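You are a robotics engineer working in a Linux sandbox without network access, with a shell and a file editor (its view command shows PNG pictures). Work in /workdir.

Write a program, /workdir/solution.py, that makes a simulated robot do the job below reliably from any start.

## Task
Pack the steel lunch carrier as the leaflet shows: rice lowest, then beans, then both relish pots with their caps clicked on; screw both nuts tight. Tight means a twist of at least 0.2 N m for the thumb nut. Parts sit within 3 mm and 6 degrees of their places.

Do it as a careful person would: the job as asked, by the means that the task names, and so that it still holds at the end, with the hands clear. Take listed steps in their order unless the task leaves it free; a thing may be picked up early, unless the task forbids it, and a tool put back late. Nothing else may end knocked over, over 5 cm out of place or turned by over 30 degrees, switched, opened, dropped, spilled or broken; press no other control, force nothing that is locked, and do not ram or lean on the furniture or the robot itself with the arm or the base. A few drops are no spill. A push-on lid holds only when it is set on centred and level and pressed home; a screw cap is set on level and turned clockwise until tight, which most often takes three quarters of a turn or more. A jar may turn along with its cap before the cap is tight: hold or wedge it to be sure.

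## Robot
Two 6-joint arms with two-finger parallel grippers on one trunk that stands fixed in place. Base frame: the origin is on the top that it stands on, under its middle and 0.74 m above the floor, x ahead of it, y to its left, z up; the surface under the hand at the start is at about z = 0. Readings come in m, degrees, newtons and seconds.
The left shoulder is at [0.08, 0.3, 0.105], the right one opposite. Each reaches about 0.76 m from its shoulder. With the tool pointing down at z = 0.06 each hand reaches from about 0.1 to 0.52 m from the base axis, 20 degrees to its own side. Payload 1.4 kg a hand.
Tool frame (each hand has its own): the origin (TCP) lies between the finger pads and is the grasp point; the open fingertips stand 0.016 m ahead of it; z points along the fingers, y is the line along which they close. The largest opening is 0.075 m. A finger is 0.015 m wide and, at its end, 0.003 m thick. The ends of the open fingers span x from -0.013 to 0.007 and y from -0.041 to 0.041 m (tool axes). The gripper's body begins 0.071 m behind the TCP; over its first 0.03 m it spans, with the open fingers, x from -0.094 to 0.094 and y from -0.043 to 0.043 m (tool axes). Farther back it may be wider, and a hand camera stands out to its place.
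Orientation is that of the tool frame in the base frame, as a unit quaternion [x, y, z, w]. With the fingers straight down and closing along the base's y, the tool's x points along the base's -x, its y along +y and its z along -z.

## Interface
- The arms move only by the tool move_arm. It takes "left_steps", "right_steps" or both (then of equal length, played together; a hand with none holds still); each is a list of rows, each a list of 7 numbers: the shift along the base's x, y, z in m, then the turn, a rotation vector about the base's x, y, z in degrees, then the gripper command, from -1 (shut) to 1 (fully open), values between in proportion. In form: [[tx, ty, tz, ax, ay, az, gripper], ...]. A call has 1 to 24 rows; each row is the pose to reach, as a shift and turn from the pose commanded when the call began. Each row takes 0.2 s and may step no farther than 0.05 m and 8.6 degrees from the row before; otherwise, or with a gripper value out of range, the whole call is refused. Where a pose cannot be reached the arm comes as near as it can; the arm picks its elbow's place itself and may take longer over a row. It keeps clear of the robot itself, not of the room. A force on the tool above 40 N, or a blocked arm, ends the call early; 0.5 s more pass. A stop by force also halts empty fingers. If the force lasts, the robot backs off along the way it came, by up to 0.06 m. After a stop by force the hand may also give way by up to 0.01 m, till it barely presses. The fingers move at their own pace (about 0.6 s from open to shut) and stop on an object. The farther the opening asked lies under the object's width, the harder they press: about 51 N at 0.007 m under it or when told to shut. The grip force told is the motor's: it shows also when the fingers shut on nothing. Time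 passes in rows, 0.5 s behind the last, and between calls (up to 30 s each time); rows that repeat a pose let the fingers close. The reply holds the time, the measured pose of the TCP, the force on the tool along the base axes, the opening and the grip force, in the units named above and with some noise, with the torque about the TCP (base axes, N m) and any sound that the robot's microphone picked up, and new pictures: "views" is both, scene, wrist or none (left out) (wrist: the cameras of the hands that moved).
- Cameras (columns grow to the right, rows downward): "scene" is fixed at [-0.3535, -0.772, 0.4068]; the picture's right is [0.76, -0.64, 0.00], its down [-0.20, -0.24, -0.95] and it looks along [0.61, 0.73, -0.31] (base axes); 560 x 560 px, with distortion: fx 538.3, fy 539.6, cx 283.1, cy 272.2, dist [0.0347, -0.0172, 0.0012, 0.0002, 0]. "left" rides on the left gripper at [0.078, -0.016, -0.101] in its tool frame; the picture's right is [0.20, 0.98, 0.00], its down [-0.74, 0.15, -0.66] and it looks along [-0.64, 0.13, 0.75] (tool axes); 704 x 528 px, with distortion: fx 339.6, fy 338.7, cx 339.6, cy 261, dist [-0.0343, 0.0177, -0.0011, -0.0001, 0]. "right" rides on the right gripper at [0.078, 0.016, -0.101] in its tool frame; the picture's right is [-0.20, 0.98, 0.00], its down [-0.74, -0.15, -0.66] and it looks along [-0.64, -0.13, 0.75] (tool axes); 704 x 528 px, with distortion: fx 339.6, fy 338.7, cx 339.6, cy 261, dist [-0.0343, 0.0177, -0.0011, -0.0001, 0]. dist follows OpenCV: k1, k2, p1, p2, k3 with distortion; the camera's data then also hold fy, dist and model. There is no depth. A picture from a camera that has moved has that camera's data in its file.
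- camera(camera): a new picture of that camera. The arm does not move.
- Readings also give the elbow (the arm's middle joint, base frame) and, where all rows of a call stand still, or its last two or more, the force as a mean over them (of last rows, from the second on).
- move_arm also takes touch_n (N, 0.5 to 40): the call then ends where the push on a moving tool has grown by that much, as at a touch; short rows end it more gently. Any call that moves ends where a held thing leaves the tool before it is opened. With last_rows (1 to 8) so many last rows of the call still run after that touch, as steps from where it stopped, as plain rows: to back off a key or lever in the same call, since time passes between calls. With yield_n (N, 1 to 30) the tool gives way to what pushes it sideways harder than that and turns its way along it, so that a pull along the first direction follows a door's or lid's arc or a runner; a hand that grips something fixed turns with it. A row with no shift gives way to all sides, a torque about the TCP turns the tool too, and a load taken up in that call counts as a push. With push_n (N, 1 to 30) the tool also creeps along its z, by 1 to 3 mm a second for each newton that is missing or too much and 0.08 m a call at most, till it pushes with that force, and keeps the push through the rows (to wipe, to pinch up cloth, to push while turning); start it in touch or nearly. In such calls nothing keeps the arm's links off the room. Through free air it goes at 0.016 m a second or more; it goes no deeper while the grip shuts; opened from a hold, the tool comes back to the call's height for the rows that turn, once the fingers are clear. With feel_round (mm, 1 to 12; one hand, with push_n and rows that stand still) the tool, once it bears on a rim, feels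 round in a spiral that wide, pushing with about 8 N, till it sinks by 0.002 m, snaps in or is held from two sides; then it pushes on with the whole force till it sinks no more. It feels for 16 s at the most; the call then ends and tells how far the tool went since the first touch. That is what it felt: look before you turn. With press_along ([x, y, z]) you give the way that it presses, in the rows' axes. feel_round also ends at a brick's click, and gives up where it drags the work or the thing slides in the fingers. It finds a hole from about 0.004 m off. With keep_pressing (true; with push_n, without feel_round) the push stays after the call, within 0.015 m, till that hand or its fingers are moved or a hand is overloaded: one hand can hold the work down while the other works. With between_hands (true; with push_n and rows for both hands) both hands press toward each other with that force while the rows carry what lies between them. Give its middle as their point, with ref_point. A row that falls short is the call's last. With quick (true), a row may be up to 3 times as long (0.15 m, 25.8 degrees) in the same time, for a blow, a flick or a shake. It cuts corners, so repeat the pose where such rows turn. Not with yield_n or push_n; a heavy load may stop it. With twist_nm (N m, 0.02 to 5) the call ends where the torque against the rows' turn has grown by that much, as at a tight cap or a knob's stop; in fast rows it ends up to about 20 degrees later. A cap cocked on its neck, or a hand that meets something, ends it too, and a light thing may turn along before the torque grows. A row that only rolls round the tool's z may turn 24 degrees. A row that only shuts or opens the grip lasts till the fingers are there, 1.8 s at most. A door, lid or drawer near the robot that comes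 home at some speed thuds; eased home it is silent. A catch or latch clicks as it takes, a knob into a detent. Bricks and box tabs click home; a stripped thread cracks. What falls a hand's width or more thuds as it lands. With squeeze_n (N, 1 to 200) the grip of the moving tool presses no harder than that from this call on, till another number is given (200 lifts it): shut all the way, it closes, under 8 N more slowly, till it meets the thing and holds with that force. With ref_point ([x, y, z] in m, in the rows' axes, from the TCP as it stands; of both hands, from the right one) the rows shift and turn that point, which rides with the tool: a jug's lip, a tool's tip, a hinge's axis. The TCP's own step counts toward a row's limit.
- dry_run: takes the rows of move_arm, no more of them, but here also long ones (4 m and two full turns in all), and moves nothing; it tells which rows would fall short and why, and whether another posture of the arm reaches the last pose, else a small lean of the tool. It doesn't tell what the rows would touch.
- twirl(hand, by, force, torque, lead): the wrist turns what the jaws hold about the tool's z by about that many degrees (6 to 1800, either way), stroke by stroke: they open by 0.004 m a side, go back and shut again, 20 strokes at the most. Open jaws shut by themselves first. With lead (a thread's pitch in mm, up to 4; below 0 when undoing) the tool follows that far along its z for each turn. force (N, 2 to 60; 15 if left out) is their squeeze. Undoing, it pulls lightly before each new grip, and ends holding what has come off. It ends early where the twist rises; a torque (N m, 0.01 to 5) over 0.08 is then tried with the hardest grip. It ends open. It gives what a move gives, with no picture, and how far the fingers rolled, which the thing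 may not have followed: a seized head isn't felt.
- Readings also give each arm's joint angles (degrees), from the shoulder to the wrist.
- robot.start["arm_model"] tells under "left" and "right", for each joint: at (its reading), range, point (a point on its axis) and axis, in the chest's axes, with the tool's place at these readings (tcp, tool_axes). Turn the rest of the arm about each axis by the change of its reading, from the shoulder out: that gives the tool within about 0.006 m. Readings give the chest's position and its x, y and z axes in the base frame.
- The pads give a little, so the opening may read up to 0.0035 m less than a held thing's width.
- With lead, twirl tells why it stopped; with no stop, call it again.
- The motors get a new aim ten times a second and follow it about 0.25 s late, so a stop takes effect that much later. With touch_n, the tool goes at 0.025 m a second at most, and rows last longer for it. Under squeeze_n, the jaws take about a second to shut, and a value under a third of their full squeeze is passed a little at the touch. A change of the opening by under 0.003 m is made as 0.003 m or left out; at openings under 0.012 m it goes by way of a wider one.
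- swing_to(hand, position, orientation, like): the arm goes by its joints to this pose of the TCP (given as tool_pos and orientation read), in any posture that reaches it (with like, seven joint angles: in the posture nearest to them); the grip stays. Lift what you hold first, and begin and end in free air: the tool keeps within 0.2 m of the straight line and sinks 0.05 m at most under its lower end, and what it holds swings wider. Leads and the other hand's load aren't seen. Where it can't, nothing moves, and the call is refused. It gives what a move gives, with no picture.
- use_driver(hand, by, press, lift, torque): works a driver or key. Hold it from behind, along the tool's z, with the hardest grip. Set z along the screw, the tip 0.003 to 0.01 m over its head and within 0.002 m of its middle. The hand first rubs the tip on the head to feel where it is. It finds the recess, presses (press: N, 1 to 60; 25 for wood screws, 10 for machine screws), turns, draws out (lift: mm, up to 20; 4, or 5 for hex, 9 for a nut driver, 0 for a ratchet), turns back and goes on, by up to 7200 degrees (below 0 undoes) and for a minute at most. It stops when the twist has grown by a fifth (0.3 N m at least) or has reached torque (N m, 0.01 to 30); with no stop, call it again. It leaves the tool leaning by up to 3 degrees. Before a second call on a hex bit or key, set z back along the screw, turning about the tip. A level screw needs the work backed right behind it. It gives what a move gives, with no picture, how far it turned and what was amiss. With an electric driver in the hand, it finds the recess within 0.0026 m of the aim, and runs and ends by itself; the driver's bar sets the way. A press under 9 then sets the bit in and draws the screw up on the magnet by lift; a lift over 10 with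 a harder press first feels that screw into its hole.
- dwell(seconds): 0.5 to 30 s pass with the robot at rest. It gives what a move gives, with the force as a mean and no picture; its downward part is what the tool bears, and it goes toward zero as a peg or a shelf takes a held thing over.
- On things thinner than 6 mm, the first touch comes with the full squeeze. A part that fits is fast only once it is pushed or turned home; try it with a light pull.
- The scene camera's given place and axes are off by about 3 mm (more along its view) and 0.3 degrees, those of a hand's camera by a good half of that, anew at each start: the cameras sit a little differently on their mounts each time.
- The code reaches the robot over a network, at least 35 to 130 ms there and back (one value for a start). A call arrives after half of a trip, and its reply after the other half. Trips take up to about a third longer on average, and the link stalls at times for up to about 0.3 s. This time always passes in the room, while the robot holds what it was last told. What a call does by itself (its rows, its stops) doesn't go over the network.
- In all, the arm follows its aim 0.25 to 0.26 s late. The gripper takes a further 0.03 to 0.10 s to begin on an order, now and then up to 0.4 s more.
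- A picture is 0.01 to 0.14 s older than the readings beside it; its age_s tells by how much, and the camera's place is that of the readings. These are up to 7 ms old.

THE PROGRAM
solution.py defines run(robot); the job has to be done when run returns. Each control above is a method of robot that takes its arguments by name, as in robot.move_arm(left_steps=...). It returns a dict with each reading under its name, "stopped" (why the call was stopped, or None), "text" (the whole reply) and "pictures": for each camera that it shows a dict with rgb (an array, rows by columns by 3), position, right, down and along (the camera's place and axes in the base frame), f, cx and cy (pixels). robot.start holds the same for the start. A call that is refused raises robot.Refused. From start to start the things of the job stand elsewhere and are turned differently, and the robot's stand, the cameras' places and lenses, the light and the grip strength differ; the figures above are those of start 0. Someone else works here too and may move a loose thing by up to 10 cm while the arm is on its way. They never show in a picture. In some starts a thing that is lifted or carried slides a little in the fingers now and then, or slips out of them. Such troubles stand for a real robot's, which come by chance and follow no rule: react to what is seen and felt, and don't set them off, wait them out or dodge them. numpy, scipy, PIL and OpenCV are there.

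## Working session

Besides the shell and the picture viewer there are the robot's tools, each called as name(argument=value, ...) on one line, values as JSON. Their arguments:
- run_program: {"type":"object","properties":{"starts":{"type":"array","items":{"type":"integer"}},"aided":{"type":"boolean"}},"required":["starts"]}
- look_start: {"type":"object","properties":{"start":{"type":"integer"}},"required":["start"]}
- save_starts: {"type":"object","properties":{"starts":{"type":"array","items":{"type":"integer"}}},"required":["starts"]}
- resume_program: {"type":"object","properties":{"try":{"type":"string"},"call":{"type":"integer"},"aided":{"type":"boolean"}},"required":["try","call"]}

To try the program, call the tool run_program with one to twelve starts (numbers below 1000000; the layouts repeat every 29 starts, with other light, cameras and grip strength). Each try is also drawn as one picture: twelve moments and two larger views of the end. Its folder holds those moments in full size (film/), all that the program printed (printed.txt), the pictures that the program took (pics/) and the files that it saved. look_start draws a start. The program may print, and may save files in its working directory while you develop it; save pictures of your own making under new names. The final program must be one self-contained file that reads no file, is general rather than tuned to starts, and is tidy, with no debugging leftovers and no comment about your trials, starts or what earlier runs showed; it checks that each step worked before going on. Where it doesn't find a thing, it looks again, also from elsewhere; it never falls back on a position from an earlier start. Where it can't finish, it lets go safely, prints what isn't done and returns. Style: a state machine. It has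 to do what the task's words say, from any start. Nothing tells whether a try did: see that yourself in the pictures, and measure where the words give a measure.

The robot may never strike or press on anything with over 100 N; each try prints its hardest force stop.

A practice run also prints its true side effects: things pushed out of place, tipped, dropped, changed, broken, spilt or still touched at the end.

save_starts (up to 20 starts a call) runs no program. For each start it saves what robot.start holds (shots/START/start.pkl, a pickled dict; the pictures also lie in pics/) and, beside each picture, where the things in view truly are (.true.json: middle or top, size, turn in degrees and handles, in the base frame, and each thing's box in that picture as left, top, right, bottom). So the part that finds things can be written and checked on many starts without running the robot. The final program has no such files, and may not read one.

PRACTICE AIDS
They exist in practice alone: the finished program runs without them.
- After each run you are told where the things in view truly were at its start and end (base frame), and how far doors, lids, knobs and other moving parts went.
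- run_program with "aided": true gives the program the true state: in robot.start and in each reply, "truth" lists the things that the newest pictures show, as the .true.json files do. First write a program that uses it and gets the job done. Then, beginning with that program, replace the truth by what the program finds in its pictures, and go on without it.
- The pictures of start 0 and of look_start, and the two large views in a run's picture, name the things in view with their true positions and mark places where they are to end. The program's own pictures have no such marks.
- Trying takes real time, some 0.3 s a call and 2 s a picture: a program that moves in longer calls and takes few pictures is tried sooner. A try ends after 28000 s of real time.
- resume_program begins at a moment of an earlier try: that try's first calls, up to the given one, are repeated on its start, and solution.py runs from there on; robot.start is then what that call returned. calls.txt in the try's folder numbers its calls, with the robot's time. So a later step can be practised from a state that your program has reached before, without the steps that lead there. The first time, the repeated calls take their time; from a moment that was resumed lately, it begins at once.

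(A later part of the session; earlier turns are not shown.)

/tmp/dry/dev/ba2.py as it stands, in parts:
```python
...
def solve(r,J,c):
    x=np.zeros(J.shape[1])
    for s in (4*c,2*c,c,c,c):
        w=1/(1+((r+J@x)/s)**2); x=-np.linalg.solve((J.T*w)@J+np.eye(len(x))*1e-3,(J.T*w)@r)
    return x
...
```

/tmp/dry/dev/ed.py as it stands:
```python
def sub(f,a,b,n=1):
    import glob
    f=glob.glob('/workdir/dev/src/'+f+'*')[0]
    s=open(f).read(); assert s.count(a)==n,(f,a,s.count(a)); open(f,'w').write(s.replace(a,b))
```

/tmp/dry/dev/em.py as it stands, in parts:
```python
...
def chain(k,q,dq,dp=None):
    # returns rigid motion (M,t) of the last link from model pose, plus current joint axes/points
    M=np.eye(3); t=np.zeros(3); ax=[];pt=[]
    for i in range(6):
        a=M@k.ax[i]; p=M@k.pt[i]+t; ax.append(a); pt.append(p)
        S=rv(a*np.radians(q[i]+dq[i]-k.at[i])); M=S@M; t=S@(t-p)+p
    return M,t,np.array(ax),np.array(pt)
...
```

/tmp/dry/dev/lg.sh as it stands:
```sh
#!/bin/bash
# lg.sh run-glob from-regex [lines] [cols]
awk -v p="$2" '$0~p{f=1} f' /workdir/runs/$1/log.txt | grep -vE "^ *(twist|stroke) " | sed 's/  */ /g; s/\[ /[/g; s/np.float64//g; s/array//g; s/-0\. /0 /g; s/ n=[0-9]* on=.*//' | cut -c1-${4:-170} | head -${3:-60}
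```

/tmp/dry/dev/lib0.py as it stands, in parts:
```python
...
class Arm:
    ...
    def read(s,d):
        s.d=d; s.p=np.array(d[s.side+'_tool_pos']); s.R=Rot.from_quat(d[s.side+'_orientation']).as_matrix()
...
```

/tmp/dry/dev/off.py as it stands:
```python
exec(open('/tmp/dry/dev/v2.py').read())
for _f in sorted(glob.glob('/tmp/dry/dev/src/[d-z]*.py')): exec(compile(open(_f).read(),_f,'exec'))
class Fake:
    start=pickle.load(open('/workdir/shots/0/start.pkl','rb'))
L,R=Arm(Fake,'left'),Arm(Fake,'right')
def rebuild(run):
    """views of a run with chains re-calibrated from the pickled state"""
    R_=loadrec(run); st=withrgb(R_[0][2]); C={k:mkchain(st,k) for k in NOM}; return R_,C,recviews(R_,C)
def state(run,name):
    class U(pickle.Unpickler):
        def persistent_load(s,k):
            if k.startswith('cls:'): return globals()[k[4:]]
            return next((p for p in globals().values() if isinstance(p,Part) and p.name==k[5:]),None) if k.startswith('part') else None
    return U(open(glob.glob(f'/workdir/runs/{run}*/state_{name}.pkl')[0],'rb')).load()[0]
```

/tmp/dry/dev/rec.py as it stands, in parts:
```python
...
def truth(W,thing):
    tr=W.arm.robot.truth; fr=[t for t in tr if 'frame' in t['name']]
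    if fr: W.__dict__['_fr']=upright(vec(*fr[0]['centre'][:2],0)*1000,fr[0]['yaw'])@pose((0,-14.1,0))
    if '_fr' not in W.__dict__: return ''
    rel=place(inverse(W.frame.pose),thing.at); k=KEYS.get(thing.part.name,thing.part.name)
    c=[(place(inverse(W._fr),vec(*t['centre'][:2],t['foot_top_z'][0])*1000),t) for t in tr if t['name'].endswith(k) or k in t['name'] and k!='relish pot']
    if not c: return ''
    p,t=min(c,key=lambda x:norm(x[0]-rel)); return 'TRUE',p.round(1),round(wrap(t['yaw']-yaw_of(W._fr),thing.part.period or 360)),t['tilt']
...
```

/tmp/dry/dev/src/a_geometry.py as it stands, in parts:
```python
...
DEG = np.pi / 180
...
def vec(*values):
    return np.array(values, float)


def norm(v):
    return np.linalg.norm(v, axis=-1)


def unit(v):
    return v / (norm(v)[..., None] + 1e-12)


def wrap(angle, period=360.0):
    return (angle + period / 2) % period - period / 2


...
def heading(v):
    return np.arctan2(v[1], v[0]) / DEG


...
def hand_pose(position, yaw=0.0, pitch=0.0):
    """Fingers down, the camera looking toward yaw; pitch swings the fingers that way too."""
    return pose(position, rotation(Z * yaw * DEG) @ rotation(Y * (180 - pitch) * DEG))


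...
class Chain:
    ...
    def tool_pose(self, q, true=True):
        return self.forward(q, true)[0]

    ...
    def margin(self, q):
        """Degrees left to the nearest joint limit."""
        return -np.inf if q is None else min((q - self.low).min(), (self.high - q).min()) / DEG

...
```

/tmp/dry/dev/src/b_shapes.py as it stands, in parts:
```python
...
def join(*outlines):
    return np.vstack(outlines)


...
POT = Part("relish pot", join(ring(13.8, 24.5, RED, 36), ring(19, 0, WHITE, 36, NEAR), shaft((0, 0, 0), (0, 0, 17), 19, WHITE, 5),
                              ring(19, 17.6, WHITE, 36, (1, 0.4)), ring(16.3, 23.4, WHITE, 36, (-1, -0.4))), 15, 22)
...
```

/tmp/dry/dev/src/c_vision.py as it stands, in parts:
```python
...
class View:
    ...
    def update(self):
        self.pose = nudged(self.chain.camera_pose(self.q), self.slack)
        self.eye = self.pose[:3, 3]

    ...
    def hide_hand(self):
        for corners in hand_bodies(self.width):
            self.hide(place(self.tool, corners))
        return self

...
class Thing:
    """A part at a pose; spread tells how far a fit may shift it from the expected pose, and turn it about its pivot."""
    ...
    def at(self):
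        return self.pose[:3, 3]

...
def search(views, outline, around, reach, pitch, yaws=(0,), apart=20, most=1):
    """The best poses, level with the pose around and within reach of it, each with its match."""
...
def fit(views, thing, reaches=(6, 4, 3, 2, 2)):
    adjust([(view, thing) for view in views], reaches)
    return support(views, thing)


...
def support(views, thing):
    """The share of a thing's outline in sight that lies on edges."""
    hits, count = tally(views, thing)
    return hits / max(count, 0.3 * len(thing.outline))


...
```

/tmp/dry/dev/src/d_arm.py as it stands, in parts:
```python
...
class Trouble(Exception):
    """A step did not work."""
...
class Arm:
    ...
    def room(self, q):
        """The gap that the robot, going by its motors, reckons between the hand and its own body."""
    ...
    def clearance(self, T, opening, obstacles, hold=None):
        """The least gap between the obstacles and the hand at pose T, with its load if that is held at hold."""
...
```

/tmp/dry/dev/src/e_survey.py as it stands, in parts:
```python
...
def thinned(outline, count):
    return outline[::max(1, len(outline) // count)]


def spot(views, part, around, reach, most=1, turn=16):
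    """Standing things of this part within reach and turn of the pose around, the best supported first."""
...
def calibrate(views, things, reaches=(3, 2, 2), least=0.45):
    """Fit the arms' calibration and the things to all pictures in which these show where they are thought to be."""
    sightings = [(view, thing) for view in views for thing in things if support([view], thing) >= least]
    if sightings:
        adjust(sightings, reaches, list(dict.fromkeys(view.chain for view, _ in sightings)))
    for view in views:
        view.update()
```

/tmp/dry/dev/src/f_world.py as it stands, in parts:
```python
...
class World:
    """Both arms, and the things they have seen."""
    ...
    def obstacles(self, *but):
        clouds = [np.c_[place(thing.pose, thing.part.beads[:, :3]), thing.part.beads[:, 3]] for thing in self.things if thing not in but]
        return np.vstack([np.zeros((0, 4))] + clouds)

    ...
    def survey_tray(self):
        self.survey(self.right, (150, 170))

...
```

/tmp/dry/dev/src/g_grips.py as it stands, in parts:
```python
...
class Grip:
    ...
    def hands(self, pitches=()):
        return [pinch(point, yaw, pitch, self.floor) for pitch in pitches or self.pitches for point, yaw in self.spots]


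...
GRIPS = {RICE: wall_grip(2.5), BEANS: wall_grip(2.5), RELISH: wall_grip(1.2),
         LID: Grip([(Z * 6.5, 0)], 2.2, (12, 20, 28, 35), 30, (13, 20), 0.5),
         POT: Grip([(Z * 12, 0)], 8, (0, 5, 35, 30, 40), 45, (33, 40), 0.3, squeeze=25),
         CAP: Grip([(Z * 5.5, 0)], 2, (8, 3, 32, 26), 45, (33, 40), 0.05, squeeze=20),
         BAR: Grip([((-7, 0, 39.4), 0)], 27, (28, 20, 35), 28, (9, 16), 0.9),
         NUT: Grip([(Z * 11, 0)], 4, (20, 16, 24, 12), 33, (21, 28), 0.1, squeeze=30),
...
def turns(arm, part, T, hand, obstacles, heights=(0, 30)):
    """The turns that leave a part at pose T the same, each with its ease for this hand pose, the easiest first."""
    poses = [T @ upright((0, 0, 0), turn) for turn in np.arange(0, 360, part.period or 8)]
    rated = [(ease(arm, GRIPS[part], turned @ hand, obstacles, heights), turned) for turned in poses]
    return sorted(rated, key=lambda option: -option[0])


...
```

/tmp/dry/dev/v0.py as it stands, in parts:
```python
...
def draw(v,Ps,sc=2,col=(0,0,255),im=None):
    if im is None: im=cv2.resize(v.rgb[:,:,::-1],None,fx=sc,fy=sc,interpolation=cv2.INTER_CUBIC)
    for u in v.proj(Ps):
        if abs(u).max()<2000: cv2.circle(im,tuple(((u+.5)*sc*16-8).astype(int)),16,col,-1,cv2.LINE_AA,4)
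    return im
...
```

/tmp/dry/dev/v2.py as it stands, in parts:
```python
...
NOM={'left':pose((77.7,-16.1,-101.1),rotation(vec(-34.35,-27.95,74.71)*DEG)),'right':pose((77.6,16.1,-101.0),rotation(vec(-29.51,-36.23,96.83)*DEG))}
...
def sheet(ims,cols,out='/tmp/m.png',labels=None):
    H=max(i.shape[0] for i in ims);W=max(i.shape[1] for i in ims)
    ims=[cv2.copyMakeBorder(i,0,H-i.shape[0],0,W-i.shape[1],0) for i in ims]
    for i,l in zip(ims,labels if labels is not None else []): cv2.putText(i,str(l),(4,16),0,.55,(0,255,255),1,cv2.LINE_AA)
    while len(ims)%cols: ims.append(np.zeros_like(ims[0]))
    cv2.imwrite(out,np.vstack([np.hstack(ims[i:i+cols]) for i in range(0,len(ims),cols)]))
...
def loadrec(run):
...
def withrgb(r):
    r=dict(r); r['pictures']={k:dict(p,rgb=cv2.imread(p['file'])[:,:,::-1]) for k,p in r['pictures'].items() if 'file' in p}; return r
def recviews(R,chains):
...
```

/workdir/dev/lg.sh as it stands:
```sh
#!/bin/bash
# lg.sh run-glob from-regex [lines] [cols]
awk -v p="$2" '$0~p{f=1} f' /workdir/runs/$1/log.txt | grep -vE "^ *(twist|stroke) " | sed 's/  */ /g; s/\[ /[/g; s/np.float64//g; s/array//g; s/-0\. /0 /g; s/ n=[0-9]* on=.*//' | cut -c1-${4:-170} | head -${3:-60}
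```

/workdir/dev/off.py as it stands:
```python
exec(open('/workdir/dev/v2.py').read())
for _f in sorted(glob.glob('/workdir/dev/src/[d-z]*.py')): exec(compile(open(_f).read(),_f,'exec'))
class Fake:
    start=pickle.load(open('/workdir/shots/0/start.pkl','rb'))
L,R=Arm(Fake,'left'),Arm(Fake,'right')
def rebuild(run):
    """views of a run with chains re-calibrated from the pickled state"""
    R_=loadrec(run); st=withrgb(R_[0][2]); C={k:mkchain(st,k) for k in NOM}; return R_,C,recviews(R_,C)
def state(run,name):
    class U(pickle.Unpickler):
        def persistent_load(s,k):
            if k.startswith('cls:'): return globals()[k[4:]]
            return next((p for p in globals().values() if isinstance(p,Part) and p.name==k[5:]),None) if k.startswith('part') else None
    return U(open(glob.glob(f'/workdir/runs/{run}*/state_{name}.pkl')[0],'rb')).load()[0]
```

```bash
cd /workdir/dev; ./lg.sh 037_start24 '===== left relish pot' 70 170
```

```text
===== left relish pot
> start_over 189
> choose 190
 suited [(5.5, 40), ((5.3), 35), ((3.6), 30), ((-0.0), 0), ((-3.0), 5)]
 # 191 dry_run {'every row is in reach': ''}
 grasp relish pot 8.91 [179.91 -223.83 7.99] pitch 0.0 yaw 11.88
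 spot 36 1 8.6 [260. -350. 8.]
> pick 191
 loose 0.86 [-0.08 0.11 0 0 0 -0.07] [0.02 -0.03 0.39 0.03 0.04 0. ]
 shut 36.5 23.6 [-0.59 -0.41 -0.98 0.01 0.08 0.32]
 load [0.84, 0.78] 2 [0.17 0.2 -0.13 -0.02 -0.24 0.01] 36.5
> put_aside 199
> choose 205
 suited [(5.5, 40), ((5.3), 35), ((3.6), 30), ((-0.0), 0), ((-3.0), 5)]
 # 206 dry_run {'every row is in reach': ''}
 grasp relish pot 8.61 [260.31 -350.4 8. ] pitch 40.0 yaw -77.56
> pick 206
 loose 0.78 [0.18 -0.21 0 0 0. -0.03] [-0.04 0.05 0.85 -0.17 -0.1 0 ]
 shut 36.2 22.5 [0.81 0.37 0.02 -0.31 0.02 -0.27]
 load [0.46, 0.4] 11 [0.03 -0.2 0.72 -0.13 -0.14 -0.05] 36.2
> carry 216
 carry 7.15
 load [0.71, 0.67] 2 [-0.13 0.1 -0.48 -0.38 0.01 0.07] 36.2
 carrier 0.53 92 [0.22 0.13 0.04] [-1.01 -0.6 0.87 0.32 -0.15 -0.01]
 carrier 0.4 92 [1. 0.7 0.15] [-0.14 -0.1 1.05 0.27 -0.13 0.01]
 base [0.01 0 -0.01 0 0. 0. ]
> line_up 220
 set [1.01 1.05 0.65]
> lower 229
 down 0 [-0.84 1.31 0.67] [1.9 1.8 2.9]
> release 230
> inspect 234
 carrier 0.53 133 [-0.04 0.18 -0.03] [0.18 -0.83 0.95 0.32 -0.21 0.04]
 carrier 0.41 132 [-0.47 1.05 -0.48] [0.07 -0.15 1.47 0.19 -0.07 0 ]
 base [-0.05 -0.01 0 0 0. 0. ]
 PLACED left relish pot [0.76, 0.65, 0.22] [-0.65 0. 0.51 -0.27 0.02 0 ] ('TRUE', ([-24.5, -0.8, 105. ]), -7, 0)
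> next_step 236
== state s6 at call 236
clock 430.47 cpu 66.59 sim None
===== right relish pot
> start_over 236
> choose 236
 suited [((4.4), 0), ((3.3), 5), ((-4.4), 30), ((-5.0), 35), ((-5.1), 40)]
TROUBLE the right relish pot cannot be gripped 236
> start_over 236
> choose 236
 suited [((4.4), 0), ((3.3), 5), ((-4.4), 30), ((-5.0), 35), ((-5.1), 40)]
TROUBLE the right relish pot cannot be gripped 236
> start_over 236
> choose 236
 suited [((4.4), 0), ((3.3), 5), ((-4.4), 30), ((-5.0), 35), ((-5.1), 40)]
TROUBLE the right relish pot cannot be gripped 236
> start_over 236
> choose 236
 suited [((4.4), 0), ((3.3), 5), ((-4.4), 30), ((-5.0), 35), ((-5.1), 40)]
TROUBLE the right relish pot cannot be gripped 236
> start_over 236
> choose 236
 suited [((4.4), 0), ((3.3), 5), ((-4.4), 30), ((-5.0), 35), ((-5.1), 40)]
TROUBLE the right relish pot cannot be gripped 236
> start_over 236
> choose 236
 suited [((4.4), 0), ((3.3), 5), ((-4.4), 30), ((-5.0), 35), ((-5.1), 40)]
TROUBLE the right relish pot cannot be gripped 236
> start_over 236
> choose 236
 suited [((4.4), 0), ((3.3), 5), ((-4.4), 30), ((-5.0), 35), ((-5.1), 40)]
TROUBLE the right relish pot cannot be gripped 236
> start_over 236
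> choose 236
```

```bash
cd /workdir/dev; cat > pot1.py <<'EOF'
exec(open('/workdir/dev/off.py').read())
say=lambda *a:None
np.set_printoptions(precision=1,suppress=True,linewidth=200)
for run,st in (('037_start24','s6'),('037_start21','s6'),('037_start21','s5')):
    try: W=state(run,st)
    except Exception as e: print(run,st,e); continue
    arm=W.right; print(run,st,cal if 0 else '',arm.chain.calibration[:6]/DEG,arm.chain.calibration[6:9],'foot',arm.chain.foot)
    print([(t.part.name,t.at.round()) for t in W.things if t.at[1]<-150])
    for t in W.things:
        if t.part is POT and t not in W.packed:
            obs=W.obstacles(t)
            for pitch in (10,5,0,-6,-12,-17,-22,-27,-32,-37):
                hand=GRIPS[POT].hands((pitch,))[0]
                r,T=turns(arm,POT,t.pose,hand,obs,(0,10))[0]
                H=T@hand; q=arm.solve(H)
                if q is None: print(pitch,None); continue
                print(t.at.round(),pitch,round(r,1),'yaw',round(wrap(heading(H[:3,1])-90)),'margin',round(arm.chain.margin(q),1),'room',round(arm.room(q),1),'clear',round(arm.clearance(H,45,obs),1),q/DEG)
EOF
python3 pot1.py
```

```text
037_start24 s6  [0.6 0.3 0.4 2.  1.9 0. ] [33.7 -0.3 -0.2] foot [  60.2 -299.8    0. ]
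[('cap', array([ 248., -292.,    8.])), ('cap', array([ 248., -224.,    8.])), ('cap', array([ 160., -296.,    8.])), ('thumb nut', array([ 248., -399.,    8.])), ('spoon', array([ 340., -359.,    8.])), ('thumb nut', array([ 180., -399.,    8.])), ('carrying bar', array([ 310., -269.,    8.])), ('fork', array([ 343., -410.,    8.]))]
037_start21 s6  [-0.1  0.7  0.3  1.8  0.5 -0.6] [-1.   1.5 -0.6] foot [  60. -300.    0.]
[('cap', array([ 221., -294.,    8.])), ('cap', array([ 165., -293.,    8.])), ('cap', array([ 222., -226.,    8.])), ('thumb nut', array([ 219., -401.,    8.])), ('thumb nut', array([ 151., -400.,    8.])), ('carrying bar', array([ 283., -272.,    8.])), ('spoon', array([ 312., -363.,    8.])), ('fork', array([ 311., -413.,    8.]))]
037_start21 s5  [-0.1  0.7  0.3  1.8  0.5 -0.6] [-1.   1.5 -0.6] foot [  60. -300.    0.]
[('cap', array([ 221., -294.,    8.])), ('cap', array([ 165., -293.,    8.])), ('cap', array([ 222., -226.,    8.])), ('thumb nut', array([ 219., -401.,    8.])), ('relish pot', array([ 154., -225.,    8.])), ('thumb nut', array([ 151., -400.,    8.])), ('carrying bar', array([ 283., -272.,    8.])), ('spoon', array([ 312., -363.,    8.])), ('fork', array([ 311., -413.,    8.]))]
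[ 154. -225.    8.] 10 7.8 yaw 0 margin 27.6 room 13.2 clear 17.3 [ 33.8 -33.4 147.4  55.2  94.6  34.2]
[ 154. -225.    8.] 5 8.9 yaw 0 margin 29.8 room 17.5 clear 16.6 [ 30.3 -27.8 145.2  55.9  91.6  30.9]
[ 154. -225.    8.] 0 8.9 yaw 8 margin 31.3 room 18.4 clear 10.1 [ 29.4 -21.6 142.6  56.7  89.   22.1]
[ 154. -225.    8.] -6 8.9 yaw 8 margin 29.3 room 22.0 clear 8.4 [ 27.3 -14.6 139.5  58.7  87.   19.9]
[ 154. -225.    8.] -12 8.9 yaw 8 margin 27.1 room 27.1 clear 8.2 [ 25.6  -7.9 136.3  60.9  85.4  17.8]
[ 154. -225.    8.] -17 7.9 yaw 104 margin 26.6 room 17.8 clear 5.4 [ 65.5 -10.2 139.8  61.4  99.2 -36.8]
[ 154. -225.    8.] -22 8.8 yaw 112 margin 25.9 room 18.0 clear 16.4 [ 71.7  -7.6 140.1  62.1 102.8 -37.8]
[ 154. -225.    8.] -27 8.9 yaw 104 margin 23.8 room 20.6 clear 7.7 [ 70.2   0.1 136.1  64.2 103.4 -30.5]
[ 154. -225.    8.] -32 8.9 yaw 104 margin 22.0 room 22.6 clear 7.5 [ 72.1   5.4 134.1  66.  105.1 -27.6]
[ 154. -225.    8.] -37 8.9 yaw 112 margin 21.5 room 23.3 clear 14.1 [ 78.2   8.2 134.7  66.5 108.5 -28. ]
```

```bash
cd /workdir/dev; cat t_survey.py; cat v2.py; sed -n 1,200p v1.py | head -60; ls ../runs/037_start24 | head -20; ls ../runs/037_start24/pics | head -30
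```

```text
exec(open('/workdir/dev/v2.py').read()); exec(open('/workdir/dev/src/e_survey.py').read())
def cal(c): return c.calibration[:6]/DEG,c.calibration[6:9]
def sup(vs,T): return np.array([support(vs,t) for t in T])
for s in map(int,sys.argv[1:]):
    R=loadrec(f'008_start{s}'); st=withrgb(R[0][2]); C={k:mkchain(st,k) for k in NOM}; V=recviews(R,C); t0=time.process_time(); ALL=[]
    for v in V: v.blockers=ALL
    for side,part,around,reach,most,idx in (('left',LID,(370,314),(80,170),3,(1,2,4,3,6)),('right',CAP,(225,-260),(100,120),2,(11,12,14,10))):
        vs=[V[idx[0]]]; T=first_sight(vs[0],part,upright((*around,8)),reach,most); o=[]
        for i in idx[1:]:
            v=V[i]; v.update(); line_up(v,T); vs.append(v); calibrate(vs,T,(10,8,6,4,3,2),0)
        for v in vs[side=='left':]:
            if side=='left': f=sorted(spot([v],RICE,upright((205,314,8)),(110,230),3),key=lambda t:t.at[1]); o+=['|']+[f"{t.at[1]:.0f}:{support([v],t):.2f}:"+','.join(f'{x:.2f}' for x in list(tin_likeness([v],t).values())[1:]) for t in f]
            else:
                o+=['|']
                for p,ar,y,n in ((POT,(160,-260),0,3),(CAP,(225,-260),0,3),(NUT,(195,-400),0,3),(BAR,(290,-266),90,1),(SPOON,(320,-356),90,1),(FORK,(320,-406),90,1)): o+=[f"{p.name.split()[-1][:2]}{support([v],t):.2f}" for t in spot([v],p,upright((*ar,8),y),90,n)]
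        print(s,len(T),' '.join(o),round(time.process_time()-t0,1))
# offline: load the sources, plus drawing helpers
import pickle,os,sys,glob,json,time
for _f in ('a_geometry','b_shapes','c_vision'): exec(compile(open(f'/workdir/dev/src/{_f}.py').read(),_f,'exec'))
np.set_printoptions(precision=2,suppress=True,linewidth=220)
NOM={'left':pose((77.7,-16.1,-101.1),rotation(vec(-34.35,-27.95,74.71)*DEG)),'right':pose((77.6,16.1,-101.0),rotation(vec(-29.51,-36.23,96.83)*DEG))}
def mkview(d,side,chain,hide=True):
    q=chain.solve(read_pose(d,side),np.array(d[side+'_joint angles'])[chain.real]*DEG,False)
    v=View(d['pictures'][side],chain,q,d[side+'_width']*1000); v.rgb=d['pictures'][side]['rgb']; v.d=d
    return v.hide_hand() if hide else v
def draw(v,things,sc=2,crop=None,reach=3,mask=False,gamma=.7):
    im=(255*np.clip(v.image[:,:,::-1]*.8,0,1)**gamma).astype(np.uint8)
    if mask: im[v.clear==0]=im[v.clear==0]*[1,.7,.7]
    im=cv2.resize(im,None,fx=sc,fy=sc,interpolation=cv2.INTER_CUBIC); U=[]
    for t in things:
        P,off,n,w=v.measure(t.outline,t.pose,reach); uv=v.project(P); U.append(uv)
        for u,o,ww in zip(uv,off,w):
            cv2.circle(im,tuple(((u+.5)*sc*16-8).astype(int)),18,(0,255,0) if ww>.5 and abs(o)<.7 else (0,255,255) if ww>.3 and abs(o)<1.5 else (255,0,255),-1,cv2.LINE_AA,4)
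    if crop and len(np.vstack(U)):
        c=(np.median(np.vstack(U),0)*sc).astype(int); im=cv2.getRectSubPix(im,(crop,crop),(float(c[0]),float(c[1])))
    return im[::-1,::-1].copy()
def sheet(ims,cols,out='/tmp/m.png',labels=None):
    H=max(i.shape[0] for i in ims);W=max(i.shape[1] for i in ims)
    ims=[cv2.copyMakeBorder(i,0,H-i.shape[0],0,W-i.shape[1],0) for i in ims]
    for i,l in zip(ims,labels if labels is not None else []): cv2.putText(i,str(l),(4,16),0,.55,(0,255,255),1,cv2.LINE_AA)
    while len(ims)%cols: ims.append(np.zeros_like(ims[0]))
    cv2.imwrite(out,np.vstack([np.hstack(ims[i:i+cols]) for i in range(0,len(ims),cols)]))
def shots():
    for s in sorted(map(int,os.listdir('/workdir/shots'))):
        f=f'/workdir/shots/{s}/start.pkl'
        if os.path.exists(f): yield s,pickle.load(open(f,'rb'))
def fit_params(G,keys,items,reach=2.5,damp=1.,free=None):
    """items: list of (view,thing,builder(G,view)->outline). One Gauss-Newton step on shape parameters, things' twists marginalised."""
    K=len(keys); th=list(dict.fromkeys(t for _,t,_ in items)); N=K+6*len(th)
    H=np.diag(np.concatenate([np.full(K,damp)]+[t.spread**-2. for t in th])); g=np.zeros(N); R=[]
    for v,t,b in items:
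        t.outline=b(G,v); off,w,J=edge_terms(v,t,reach)
        if not len(off): continue
        _,uv,n,seen=v.trace(t.outline,t.pose)
        Jk=np.stack([((v.trace(b({**G,k:G[k]+.01},v),t.pose)[1]-uv)*n).sum(1)[seen]/.01 for k in keys],1)
        Jf=np.c_[Jk,J[:,:6]]; ix=np.r_[np.arange(K),K+6*th.index(t)+np.arange(6)]; w=w/(1+(off/(reach/3))**2)**2
        H[np.ix_(ix,ix)]+=(Jf.T*w)@Jf; g[ix]+=(Jf.T*w)@off; R.append(off[w>0])
    x=np.linalg.solve(H,g)
    for i,k in enumerate(keys): G[k]+=x[i]
    for i,t in enumerate(th): t.pose=nudged(t.pose,x[K+6*i:K+6*i+6])
    for v,t,b in items: t.outline=b(G,v)
    return np.median(abs(np.concatenate(R)))
def showG(G,keys=None): print({k:round(float(G[k]),2) for k in (keys or G)})
def mkchain(st,side):
    c=Chain(st,side); m0=c.mount; find_mount(mkview(st,side,c,False)); return c
def joint(G,keys,items,chains,reaches,expected,damp=.3):
    views=list(dict.fromkeys(v for v,_,_ in items)); things=list(dict.fromkeys(t for _,t,_ in items))
    owners=views+things+list(chains)+['G']; spreads=[VIEW_SLACK]*len(views)+[t.spread for t in things]+[c.SPREAD for c in chains]+[np.full(len(keys),1/damp)]
    ends=np.cumsum([len(s) for s in spreads]); slots={o:np.arange(e-len(s),e) for o,s,e in zip(owners,spreads,ends)}; st=np.concatenate(spreads)**-2.
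    for reach in reaches:
        strain=np.concatenate([v.slack for v in views]+[between(expected.setdefault(t,t.pose),t.pose) for t in things]+[c.calibration for c in chains]+[np.zeros(len(keys))])
        var={}
        for b in set(b for _,_,b in items):
            o=b(G); var[b]=(o,[(i,p) for i,p in ((i,b({**G,k:G[k]+.01})) for i,k in enumerate(keys)) if p.shape==o.shape and abs(p-o).max()>0])
        terms=[]
        for v,t,b in items:
            t.outline=var[b][0]; off,w,J=edge_terms(v,t,reach)
            if not len(off): continue
            P_,uv,n,seen=v.trace(t.outline,t.pose); seen&=v.unblocked(P_); Jk=np.zeros((len(off),len(keys)))
            for i,p in var[b][1]: Jk[:,i]=((v.trace(p,t.pose)[1]-uv)*n).sum(1)[seen]/.01
            ix=np.r_[slots[t],slots[v]]
            if v.chain in chains: J=np.c_[J,J[:,6:]@v.chain.camera_jacobian(v.q)]; ix=np.r_[ix,slots[v.chain]]
            terms.append((off,w,np.c_[J,Jk],np.r_[ix,slots['G']]))
        x=np.zeros(len(strain))
        for sc in reach*vec(1,.5,.25,.2):
            H,g=np.diag(st),-st*strain
            for off,w,J,ix in terms:
                W=J.T*w/(1+((off-J@x[ix])/sc)**2)**2; H[np.ix_(ix,ix)]+=W@J; g[ix]+=W@off
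            x=np.linalg.solve(H,g)
        for c in chains: c.calibration=c.calibration+x[slots[c]]
        for t in things: t.pose=nudged(t.pose,x[slots[t]])
        for v in views: v.slack=v.slack+x[slots[v]]; v.update()
        for i,k in enumerate(keys): G[k]+=x[slots['G']][i]
    for v,t,b in items: t.outline=b(G)
    return np.median(abs(np.concatenate([o[w>0] for o,w,_,_ in terms])))
D6=vec(1,1,1,1/DEG,1/DEG,1/DEG)
def loadrec(run):
    d=glob.glob(f'/workdir/runs/{run}*')[0]; out=[]; f=open(d+'/rec.pkl','rb')
    try:
        while True: out.append(pickle.load(f))
    except EOFError: pass
    files=sorted(glob.glob(d+'/pics/*.png'),key=lambda p:int(os.path.basename(p).split('_')[0])); by={}
    for p in files: by.setdefault(os.path.basename(p)[:-4].split('_')[1],[]).append(p)
    for n,kw,r in out:
        for k,p in r['pictures'].items():
            if by.get(k): p['file']=by[k].pop(0)
    return out
def withrgb(r):
    r=dict(r); r['pictures']={k:dict(p,rgb=cv2.imread(p['file'])[:,:,::-1]) for k,p in r['pictures'].items() if 'file' in p}; return r
def recviews(R,chains):
    out=[]; last=None; Q={k:c.at for k,c in chains.items()}; PLAY=vec(.12,0,0,0,0,0)*DEG
    for i,(n,kw,r) in enumerate(R):
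        if 'left_tool_pos' in r:
            last=r
            for k,c in chains.items():
                m=c.solve(read_pose(r,k),np.array(r[k+'_joint angles'])[c.real]*DEG,False); Q[k]=np.clip(Q[k],m-PLAY,m+PLAY)
        for side in r['pictures']:
            if side in chains:
                d=withrgb(r); v=View(d['pictures'][side],chains[side],Q[side],last[side+'_width']*1000).hide_hand(); v.rgb=d['pictures'][side]['rgb']; v.side=side; v.n=i; v.d=last; out.append(v)
    return out
# offline helpers for measuring the parts
exec(open('/workdir/dev/src/a_geometry.py').read())
import pickle
np.set_printoptions(precision=2,suppress=True,linewidth=200)
def quat_pose(d,side):
    from scipy.spatial.transform import Rotation as Rot
    return pose(np.array(d[side+'_tool_pos'])*1000,Rot.from_quat(d[side+'_orientation']).as_matrix())
def campose(p): return tidy_pose(np.array(p['position'])*1000,np.array([p['right'],p['down'],p['along']]).T)
if __name__=='__main__':
    import os
    for side in ('left','right'):
        M=[]
        for s in sorted(os.listdir('../shots')):
            if not os.path.exists(f'../shots/{s}/start.pkl'): continue
            st=pickle.load(open(f'../shots/{s}/start.pkl','rb')); c=Chain(st,side); p=st['pictures'][side]
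            m=inverse(c.tool)@campose(p); M.append(np.r_[m[:3,3],rotvec(m[:3,:3])/DEG,p['f'],p['cx'],p['cy'],p['dist'][0]*100, st['chest position']])
        M=np.array(M); print(side,M.mean(0),'\n',M.std(0))
        L=pickle.load(open('../runs/007_start9/log.pkl','rb')); st=L[-1][1]; c=Chain(st,side); E=[];Q=[]
        for n,d in L[:-1]:
            if side in d['pictures']:
                T=quat_pose(d,side); m=inverse(T)@campose(d['pictures'][side]); E.append(np.r_[m[:3,3],rotvec(m[:3,:3])/DEG])
                q=np.array(d[side+'_joint angles'])[c.real]*DEG; Q.append((c.solve(T,q,False)-q)/DEG)
        print(np.mean(E,0),np.std(E,0),np.mean(Q,0),np.std(Q,0))
calls.txt
film
film.png
log.txt
p108.jpg
p111.jpg
p130.jpg
p134.jpg
p144.jpg
p147.jpg
p158.jpg
p163.jpg
p173.jpg
p176.jpg
p189.jpg
p194.jpg
p209.jpg
p220.jpg
p236.jpg
p37.jpg
000_left.json
000_left.png
000_right.json
000_right.png
000_scene.json
000_scene.png
003_left.json
003_left.png
007_left.json
007_left.png
011_left.json
011_left.png
015_left.json
015_left.png
019_left.json
019_left.png
025_right.json
025_right.png
029_right.json
029_right.png
033_right.json
033_right.png
036_right.json
036_right.png
041_right.json
041_right.png
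047_left.json
047_left.png
053_left.json
053_left.png
```

```bash
cd /workdir/dev; cat > sv.py <<'EOF'
# replay of the survey on the recorded pictures
exec(open('/workdir/dev/off.py').read())
say=lambda *a:None
class RW(World):
    def __init__(s,run):
        R_=loadrec(run); st=withrgb(R_[0][2])
        class F: start=st
        World.__init__(s,F); s.R=R_
        n=next((i for i,(k,kw,r) in enumerate(R_) if k=='move_arm' and 'squeeze_n' in kw),len(R_))
        V=recviews(R_[:n],{'left':s.left.chain,'right':s.right.chain})
        s.V={k:[v for v in V if v.side==k and v.n>0] for k in NOM}
        s.truth={}
        for k,kw,r in R_[:n]:
            for t in r.get('truth') or []: s.truth.setdefault((t['name'],round(t['centre'][0],2),round(t['centre'][1],2)),t)
    def look_from(s,arm,vp):
        want=hand_pose(*vp)
        V=[v for v in s.V[arm.side] if norm(v.chain.tool_pose(v.q,False)[:3,3]-want[:3,3])<50 and abs(wrap(heading(v.chain.tool_pose(v.q,False)[:3,1])-heading(want[:3,1])))<9]
        if not V: raise Trouble('no view')
        v=V[0]; s.V[arm.side].remove(v); v.update(); v.clear[5:-5,5:-5]=1; v.hide_hand(); v.blockers=s.things; return v
if 'LIB' not in globals():
  for run in sys.argv[2:]:
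    W=RW(run); t0=time.process_time()
    for side in sys.argv[1]:
        arm=W.left if side=='l' else W.right
        try: (W.survey_board if side=='l' else W.survey_tray)()
        except Trouble as e: print(run,side,'TROUBLE',e,[t.part.name for t in W.things]); continue
        views,found=W.surveys[arm]
        print(run,side,len(views),' '.join(f"{t.part.name.split()[-1][:3]}{support(views,t):.2f}" for t in found),round(time.process_time()-t0),flush=True)
EOF
pkill -f dry.py; python3 sv.py r 037_start24 037_start21 037_start10 037_start13 037_start2/ 037_start5 037_start4 037_start28
```

```text
037_start24 r 3 cap0.97 cap0.92 cap0.06 nut0.82 spo0.90 nut0.81 bar0.92 for0.94 pot0.84 19
037_start21 r 4 cap0.93 cap0.13 cap0.83 nut0.74 pot0.89 nut0.77 bar0.96 spo0.86 for0.95 34
037_start10 r TROUBLE not all parts were found on the right ['cap', 'cap', 'cap', 'thumb nut', 'thumb nut', 'carrying bar', 'spoon', 'fork']
037_start13 r 3 cap0.99 cap0.97 pot0.87 pot0.84 nut0.80 nut0.79 bar0.96 spo0.87 for0.95 20Traceback (most recent call last):
  File "/workdir/dev/sv.py", line 22, in <module>
    W=RW(run); t0=time.process_time()
  File "/workdir/dev/sv.py", line 6, in __init__
    R_=loadrec(run); st=withrgb(R_[0][2])
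  File "<string>", line 82, in loadrec
NotADirectoryError: [Errno 20] Not a directory: '/workdir/runs/037_start2/state_s8.pkl/rec.pkl'
```

```bash
cd /workdir/dev; cat > /tmp/e.py <<'EOF'
from ed import sub
sub('e_','''            for part, count in stock.items():
                lacking = count - sum(thing.part is part for thing in found)
                if lacking > 0:
                    fresh = [new for new in spot([view], part, area, reach, count) if all(norm(new.at - old.at) > 20 for old in found)]
                    found += fresh[:lacking]
            self.things += [thing for thing in found if thing not in self.things]
            calibrate(views, found)
''','XX') if 0 else None
sub('f_','''            for part, count in stock.items():
                lacking = count - sum(thing.part is part for thing in found)
                if lacking > 0:
                    fresh = [new for new in spot([view], part, area, reach, count) if all(norm(new.at - old.at) > 20 for old in found)]
                    found += fresh[:lacking]
            self.things += [thing for thing in found if thing not in self.things]
            calibrate(views, found)
''','''            found = sifted(views, found, stock)
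            lacking = [part for part, count in stock.items() if sum(thing.part is part for thing in found) < count]
            found += [thing for part in lacking for thing in spot([view], part, area, reach, stock[part] + 1)]
            found = sifted(views, found, stock)
            self.things[:] = known + found
            calibrate(views, found)
''')
sub('f_','''        stock, area, views, found = self.STOCK[arm.side], self.AREAS[arm.side], [], []
''','''        stock, area, known, views, found = self.STOCK[arm.side], self.AREAS[arm.side], list(self.things), [], []
''')
sub('e_','''def tin_likeness(''','''def sifted(views, things, stock):
    """The things that all pictures support best: no two at one place, and no more of a part than its stock."""
    kept, quality = [], {thing: support(views, thing) for thing in things}
    for thing in sorted(things, key=quality.get, reverse=True):
        wanted = sum(other.part is thing.part for other in kept) < stock[thing.part]
        if wanted and quality[thing] > 0.6 * thing.part.least and all(norm(thing.at - other.at) > 20 for other in kept):
            kept.append(thing)
    return kept


def tin_likeness(''')
EOF
python3 /tmp/e.py 2>&1 || (cp /tmp/e.py e_.py; python3 e_.py; rm e_.py); cat ed.py; sed -i 's#glob.glob(f./workdir/runs/{run}\*.)\[0\]; out#sorted(glob.glob(f"/workdir/runs/{run}*"))[0]; out#' v2.py; grep -n "def loadrec" -A1 v2.py; (python3 sv.py r 037_start24 037_start21 037_start10 037_start13 037_start2 037_start5 037_start4 037_start28 > /tmp/a.txt 2>&1 &  python3 sv.py l 037_start24 037_start21 037_start10 037_start13 037_start2 037_start5 037_start4 037_start28 > /tmp/b.txt 2>&1; wait); cat /tmp/a.txt /tmp/b.txt
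```

```text
Traceback (most recent call last):
  File "/tmp/e.py", line 1, in <module>
    from ed import sub
ModuleNotFoundError: No module named 'ed'
def sub(f,a,b,n=1):
    import glob
    f=glob.glob('/workdir/dev/src/'+f+'*')[0]
    s=open(f).read(); assert s.count(a)==n,(f,a,s.count(a)); open(f,'w').write(s.replace(a,b))
81:def loadrec(run):
82-    d=sorted(glob.glob(f"/workdir/runs/{run}*"))[0]; out=[]; f=open(d+'/rec.pkl','rb')
037_start24 r 3 for0.94 cap0.96 bar0.92 cap0.90 spo0.90 pot0.85 pot0.86 nut0.83 nut0.81 20
037_start21 r TROUBLE no view ['fork', 'spoon', 'thumb nut', 'thumb nut', 'cap', 'carrying bar', 'cap']
037_start10 r 4 bar0.97 for0.97 cap0.94 pot0.92 cap0.92 pot0.90 nut0.87 spo0.82 nut0.79 23
037_start13 r 3 cap0.99 cap0.97 bar0.96 for0.95 spo0.87 pot0.87 pot0.84 nut0.80 nut0.79 21
037_start2 r 3 cap0.99 for0.94 cap0.92 bar0.91 pot0.90 spo0.87 pot0.84 nut0.84 nut0.77 16
037_start5 r 3 cap0.97 for0.97 bar0.92 cap0.90 pot0.86 pot0.86 spo0.82 nut0.77 nut0.76 17
037_start4 r 3 cap0.95 for0.93 bar0.93 cap0.91 pot0.83 spo0.85 pot0.84 nut0.74 nut0.72 16
037_start28 r 3 bar0.96 for0.95 cap0.91 nut0.84 pot0.80 cap0.83 pot0.79 nut0.78 spo0.64 19
037_start24 l 3 lid0.98 lid0.96 lid0.89 tin0.87 tin0.82 tin0.79 4
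037_start21 l 3 lid0.99 lid0.97 lid0.91 tin0.89 tin0.86 tin0.57 5
037_start10 l 3 lid0.99 lid0.95 lid0.94 tin0.88 tin0.83 tin0.64 5
037_start13 l 3 lid0.99 lid0.96 lid0.96 tin0.91 tin0.86 tin0.87 5
037_start2 l 3 lid0.99 lid0.95 lid0.92 tin0.91 tin0.88 tin0.51 5
037_start5 l 3 lid0.99 lid0.99 lid0.97 tin0.89 tin0.90 tin0.84 4
037_start4 l 3 lid0.99 lid0.99 lid0.98 tin0.89 tin0.81 tin0.50 4
037_start28 l 3 lid0.97 lid0.95 lid0.95 tin0.87 tin0.91 tin0.87 6
```

```bash
cd /workdir/dev; cat > /tmp/t.py <<'EOF'
LIB=1
exec(open('/workdir/dev/sv.py').read())
W=RW('037_start21'); arm=W.right; V=list(W.V['right'])
try: W.survey_tray()
except Trouble as e: print(e)
print([(t.part.name[:4],t.at.round()) for t in W.things])
ims=[]
for v in V[:4]:
    f=search([v],thinned(POT.outline,60),W.AREAS['right'],(150,170),3,most=6)
    print([(T[:3,3].round(),round(s,2),round(fit([v],Thing(POT,T),(8,6,4,3,2,2)),2)) for T,s in f])
    ims.append(draw(v,W.things,1))
sheet(ims,2)
EOF
python3 /tmp/t.py
```

```text
no view
[('fork', array([ 318., -414.,    8.])), ('spoo', array([ 319., -364.,    8.])), ('thum', array([ 158., -401.,    8.])), ('thum', array([ 226., -402.,    8.])), ('cap', array([ 164., -223.,    8.])), ('carr', array([ 291., -274.,    8.])), ('cap', array([ 162., -293.,    8.]))]
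[(array([ 160., -293.,    8.]), np.float64(0.83), np.float64(0.82)), (array([ 163., -227.,    8.]), np.float64(0.5), np.float64(0.71)), (array([ 232., -227.,    8.]), np.float64(0.41), np.float64(0.25)), (array([ 223., -296.,    8.]), np.float64(0.4), np.float64(0.31)), (array([ 322., -374.,    8.]), np.float64(0.35), np.float64(0.24)), (array([ 301., -281.,    8.]), np.float64(0.32), np.float64(0.29))]
[(array([ 163., -227.,    8.]), np.float64(0.64), np.float64(0.86)), (array([ 160., -296.,    8.]), np.float64(0.37), np.float64(0.54)), (array([ 223., -299.,    8.]), np.float64(0.34), np.float64(0.36)), (array([ 370., -395.,    8.]), np.float64(0.33), np.float64(0.29)), (array([ 331., -368.,    8.]), np.float64(0.32), np.float64(0.2)), (array([ 337., -449.,    8.]), np.float64(0.31), np.float64(0.22))]
[(array([ 163., -227.,    8.]), np.float64(0.99), np.float64(0.99)), (array([ 226., -296.,    8.]), np.float64(0.58), np.float64(0.23)), (array([ 160., -293.,    8.]), np.float64(0.5), np.float64(0.89)), (array([ 301., -266.,    8.]), np.float64(0.39), np.float64(0.14)), (array([ 229., -227.,    8.]), np.float64(0.37), np.float64(0.26)), (array([ 325., -371.,    8.]), np.float64(0.33), np.float64(0.14))]
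[(array([ 325., -368.,    8.]), np.float64(0.37), np.float64(0.23)), (array([ 397., -461.,    8.]), np.float64(0.36), np.float64(0.31)), (array([ 322., -395.,    8.]), np.float64(0.34), np.float64(0.22)), (array([ 379., -437.,    8.]), np.float64(0.33), np.float64(0.24)), (array([ 385., -377.,    8.]), np.float64(0.27), np.float64(0.17)), (array([ 355., -416.,    8.]), np.float64(0.26), np.float64(0.22))]
```

View /tmp/m.png

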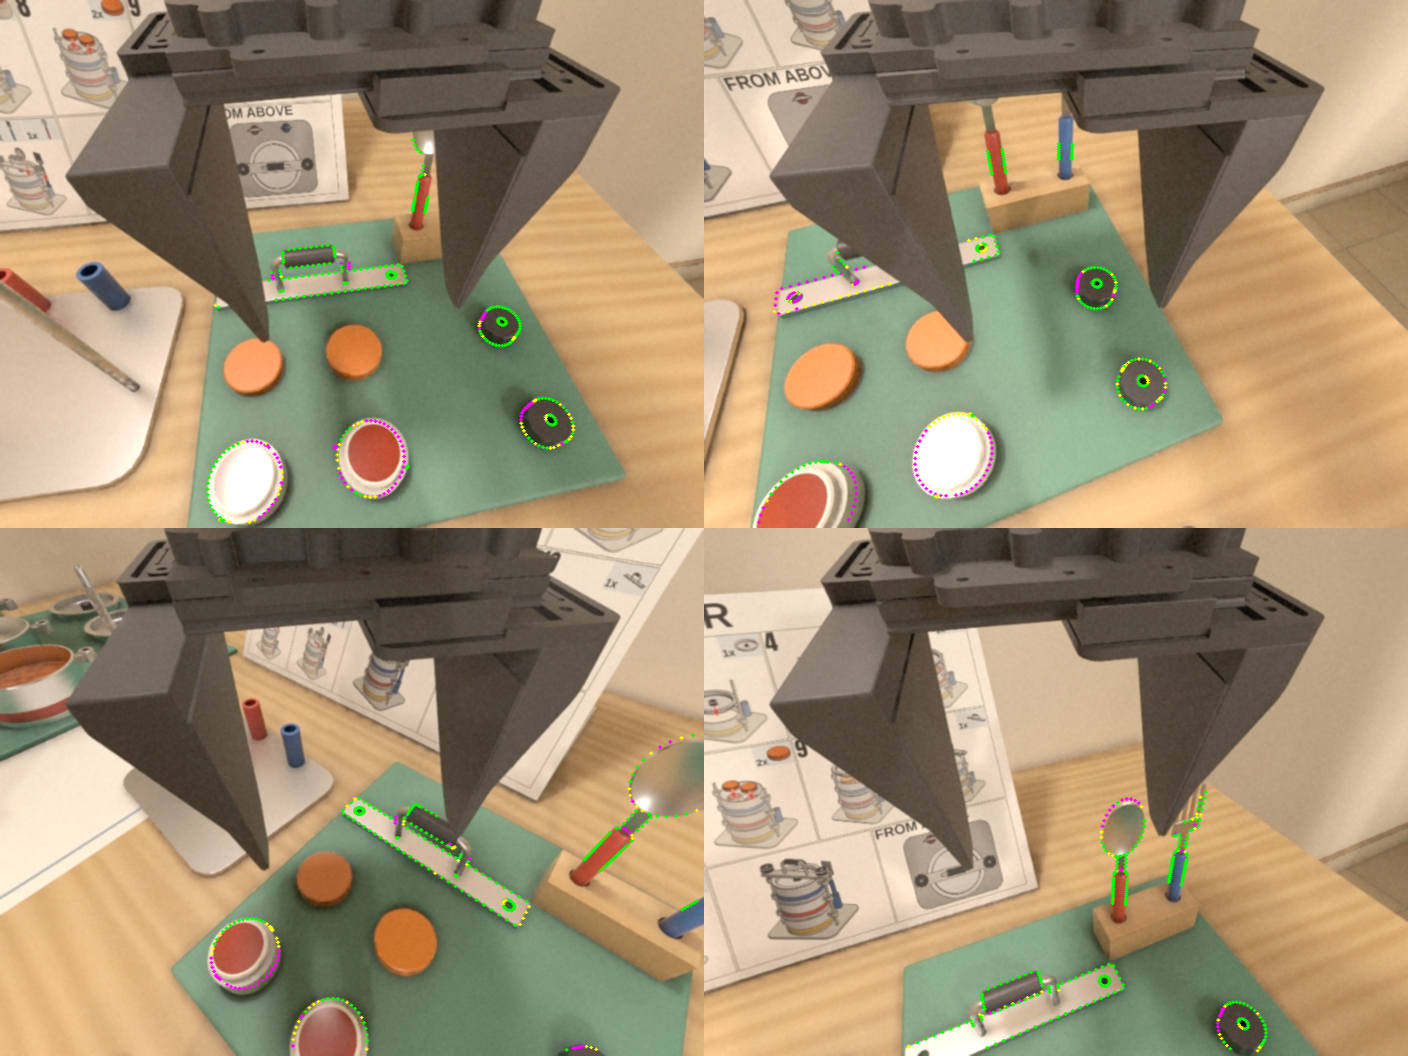

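```bash
cd /workdir/dev; cat > e_.py <<'EOF'
from ed import sub
sub('b_','ORANGE = unit(vec(1, 0, -1))','ORANGE = unit(vec(1, -0.7, -0.9))')
sub('f_','''            lacking = [part for part, count in stock.items() if sum(thing.part is part for thing in found) < count]
''','''            sure = [thing.part for thing in found if support(views, thing) > thing.part.least + 0.15]
            lacking = [part for part, count in stock.items() if sure.count(part) < count]
''')
EOF
python3 e_.py; ls -d ../runs/0[23]* | sed 's#.*/##' | tr '\n' ' '; (python3 sv.py r 037_start24 037_start21 037_start10 037_start13 037_start2 037_start5 037_start4 > /tmp/a.txt 2>&1 &  python3 sv.py r 037_start28 035_start1 035_start20 035_start7 034_start0 034_start12 > /tmp/b.txt 2>&1; wait); cat /tmp/a.txt /tmp/b.txt
```

```text
020_start3 021_start3 022_start3 023_start3 024_start3 025_start3 026_start3 027_start3 028_start3 029_start3 030_start3 031_start3 032_start3 033_start3 034_start0 034_start12 034_start20 034_start7 035_start1 035_start20 035_start5 035_start7 036_start3 037_start10 037_start13 037_start2 037_start21 037_start24 037_start28 037_start4 037_start5 037_start24 r 3 for0.94 cap1.00 cap0.99 bar0.92 spo0.89 pot0.86 pot0.84 nut0.81 nut0.83 16
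037_start21 r 4 cap0.99 bar0.96 cap0.90 pot0.88 spo0.83 for0.95 nut0.77 pot0.74 nut0.74 22
037_start10 r 4 cap1.00 cap0.99 bar0.97 for0.97 pot0.92 pot0.91 nut0.86 spo0.86 nut0.79 23
037_start13 r 3 cap1.00 cap0.99 bar0.95 for0.95 spo0.90 pot0.87 pot0.84 nut0.83 nut0.80 21
037_start2 r 3 cap0.99 cap0.99 for0.94 pot0.90 bar0.90 spo0.87 pot0.84 nut0.84 nut0.80 16
037_start5 r 3 cap0.99 cap0.98 for0.97 bar0.92 pot0.86 pot0.84 spo0.83 nut0.77 nut0.76 16
037_start4 r 3 cap0.98 cap0.97 bar0.93 for0.93 pot0.84 spo0.83 pot0.83 nut0.74 nut0.70 16
037_start28 r 3 cap1.00 bar0.95 for0.95 cap0.90 spo0.93 nut0.84 pot0.80 nut0.78 pot0.79 24
035_start1 r 3 cap0.99 cap0.98 for0.97 pot0.90 pot0.90 bar0.89 spo0.87 nut0.82 nut0.82 20
035_start20 r 3 for1.00 cap0.97 bar0.95 cap0.95 spo0.91 pot0.81 nut0.76 pot0.72 nut0.71 17
035_start7 r 3 cap1.00 for0.88 bar0.98 cap0.97 spo0.86 pot0.85 nut0.81 pot0.81 nut0.79 17
034_start0 r 3 cap0.97 cap0.97 bar0.96 for0.94 nut0.77 pot0.85 pot0.84 spo0.91 nut0.72 20
034_start12 r 3 cap0.99 cap0.97 pot0.93 bar0.90 pot0.85 for0.95 nut0.80 nut0.75 spo0.81 17
```

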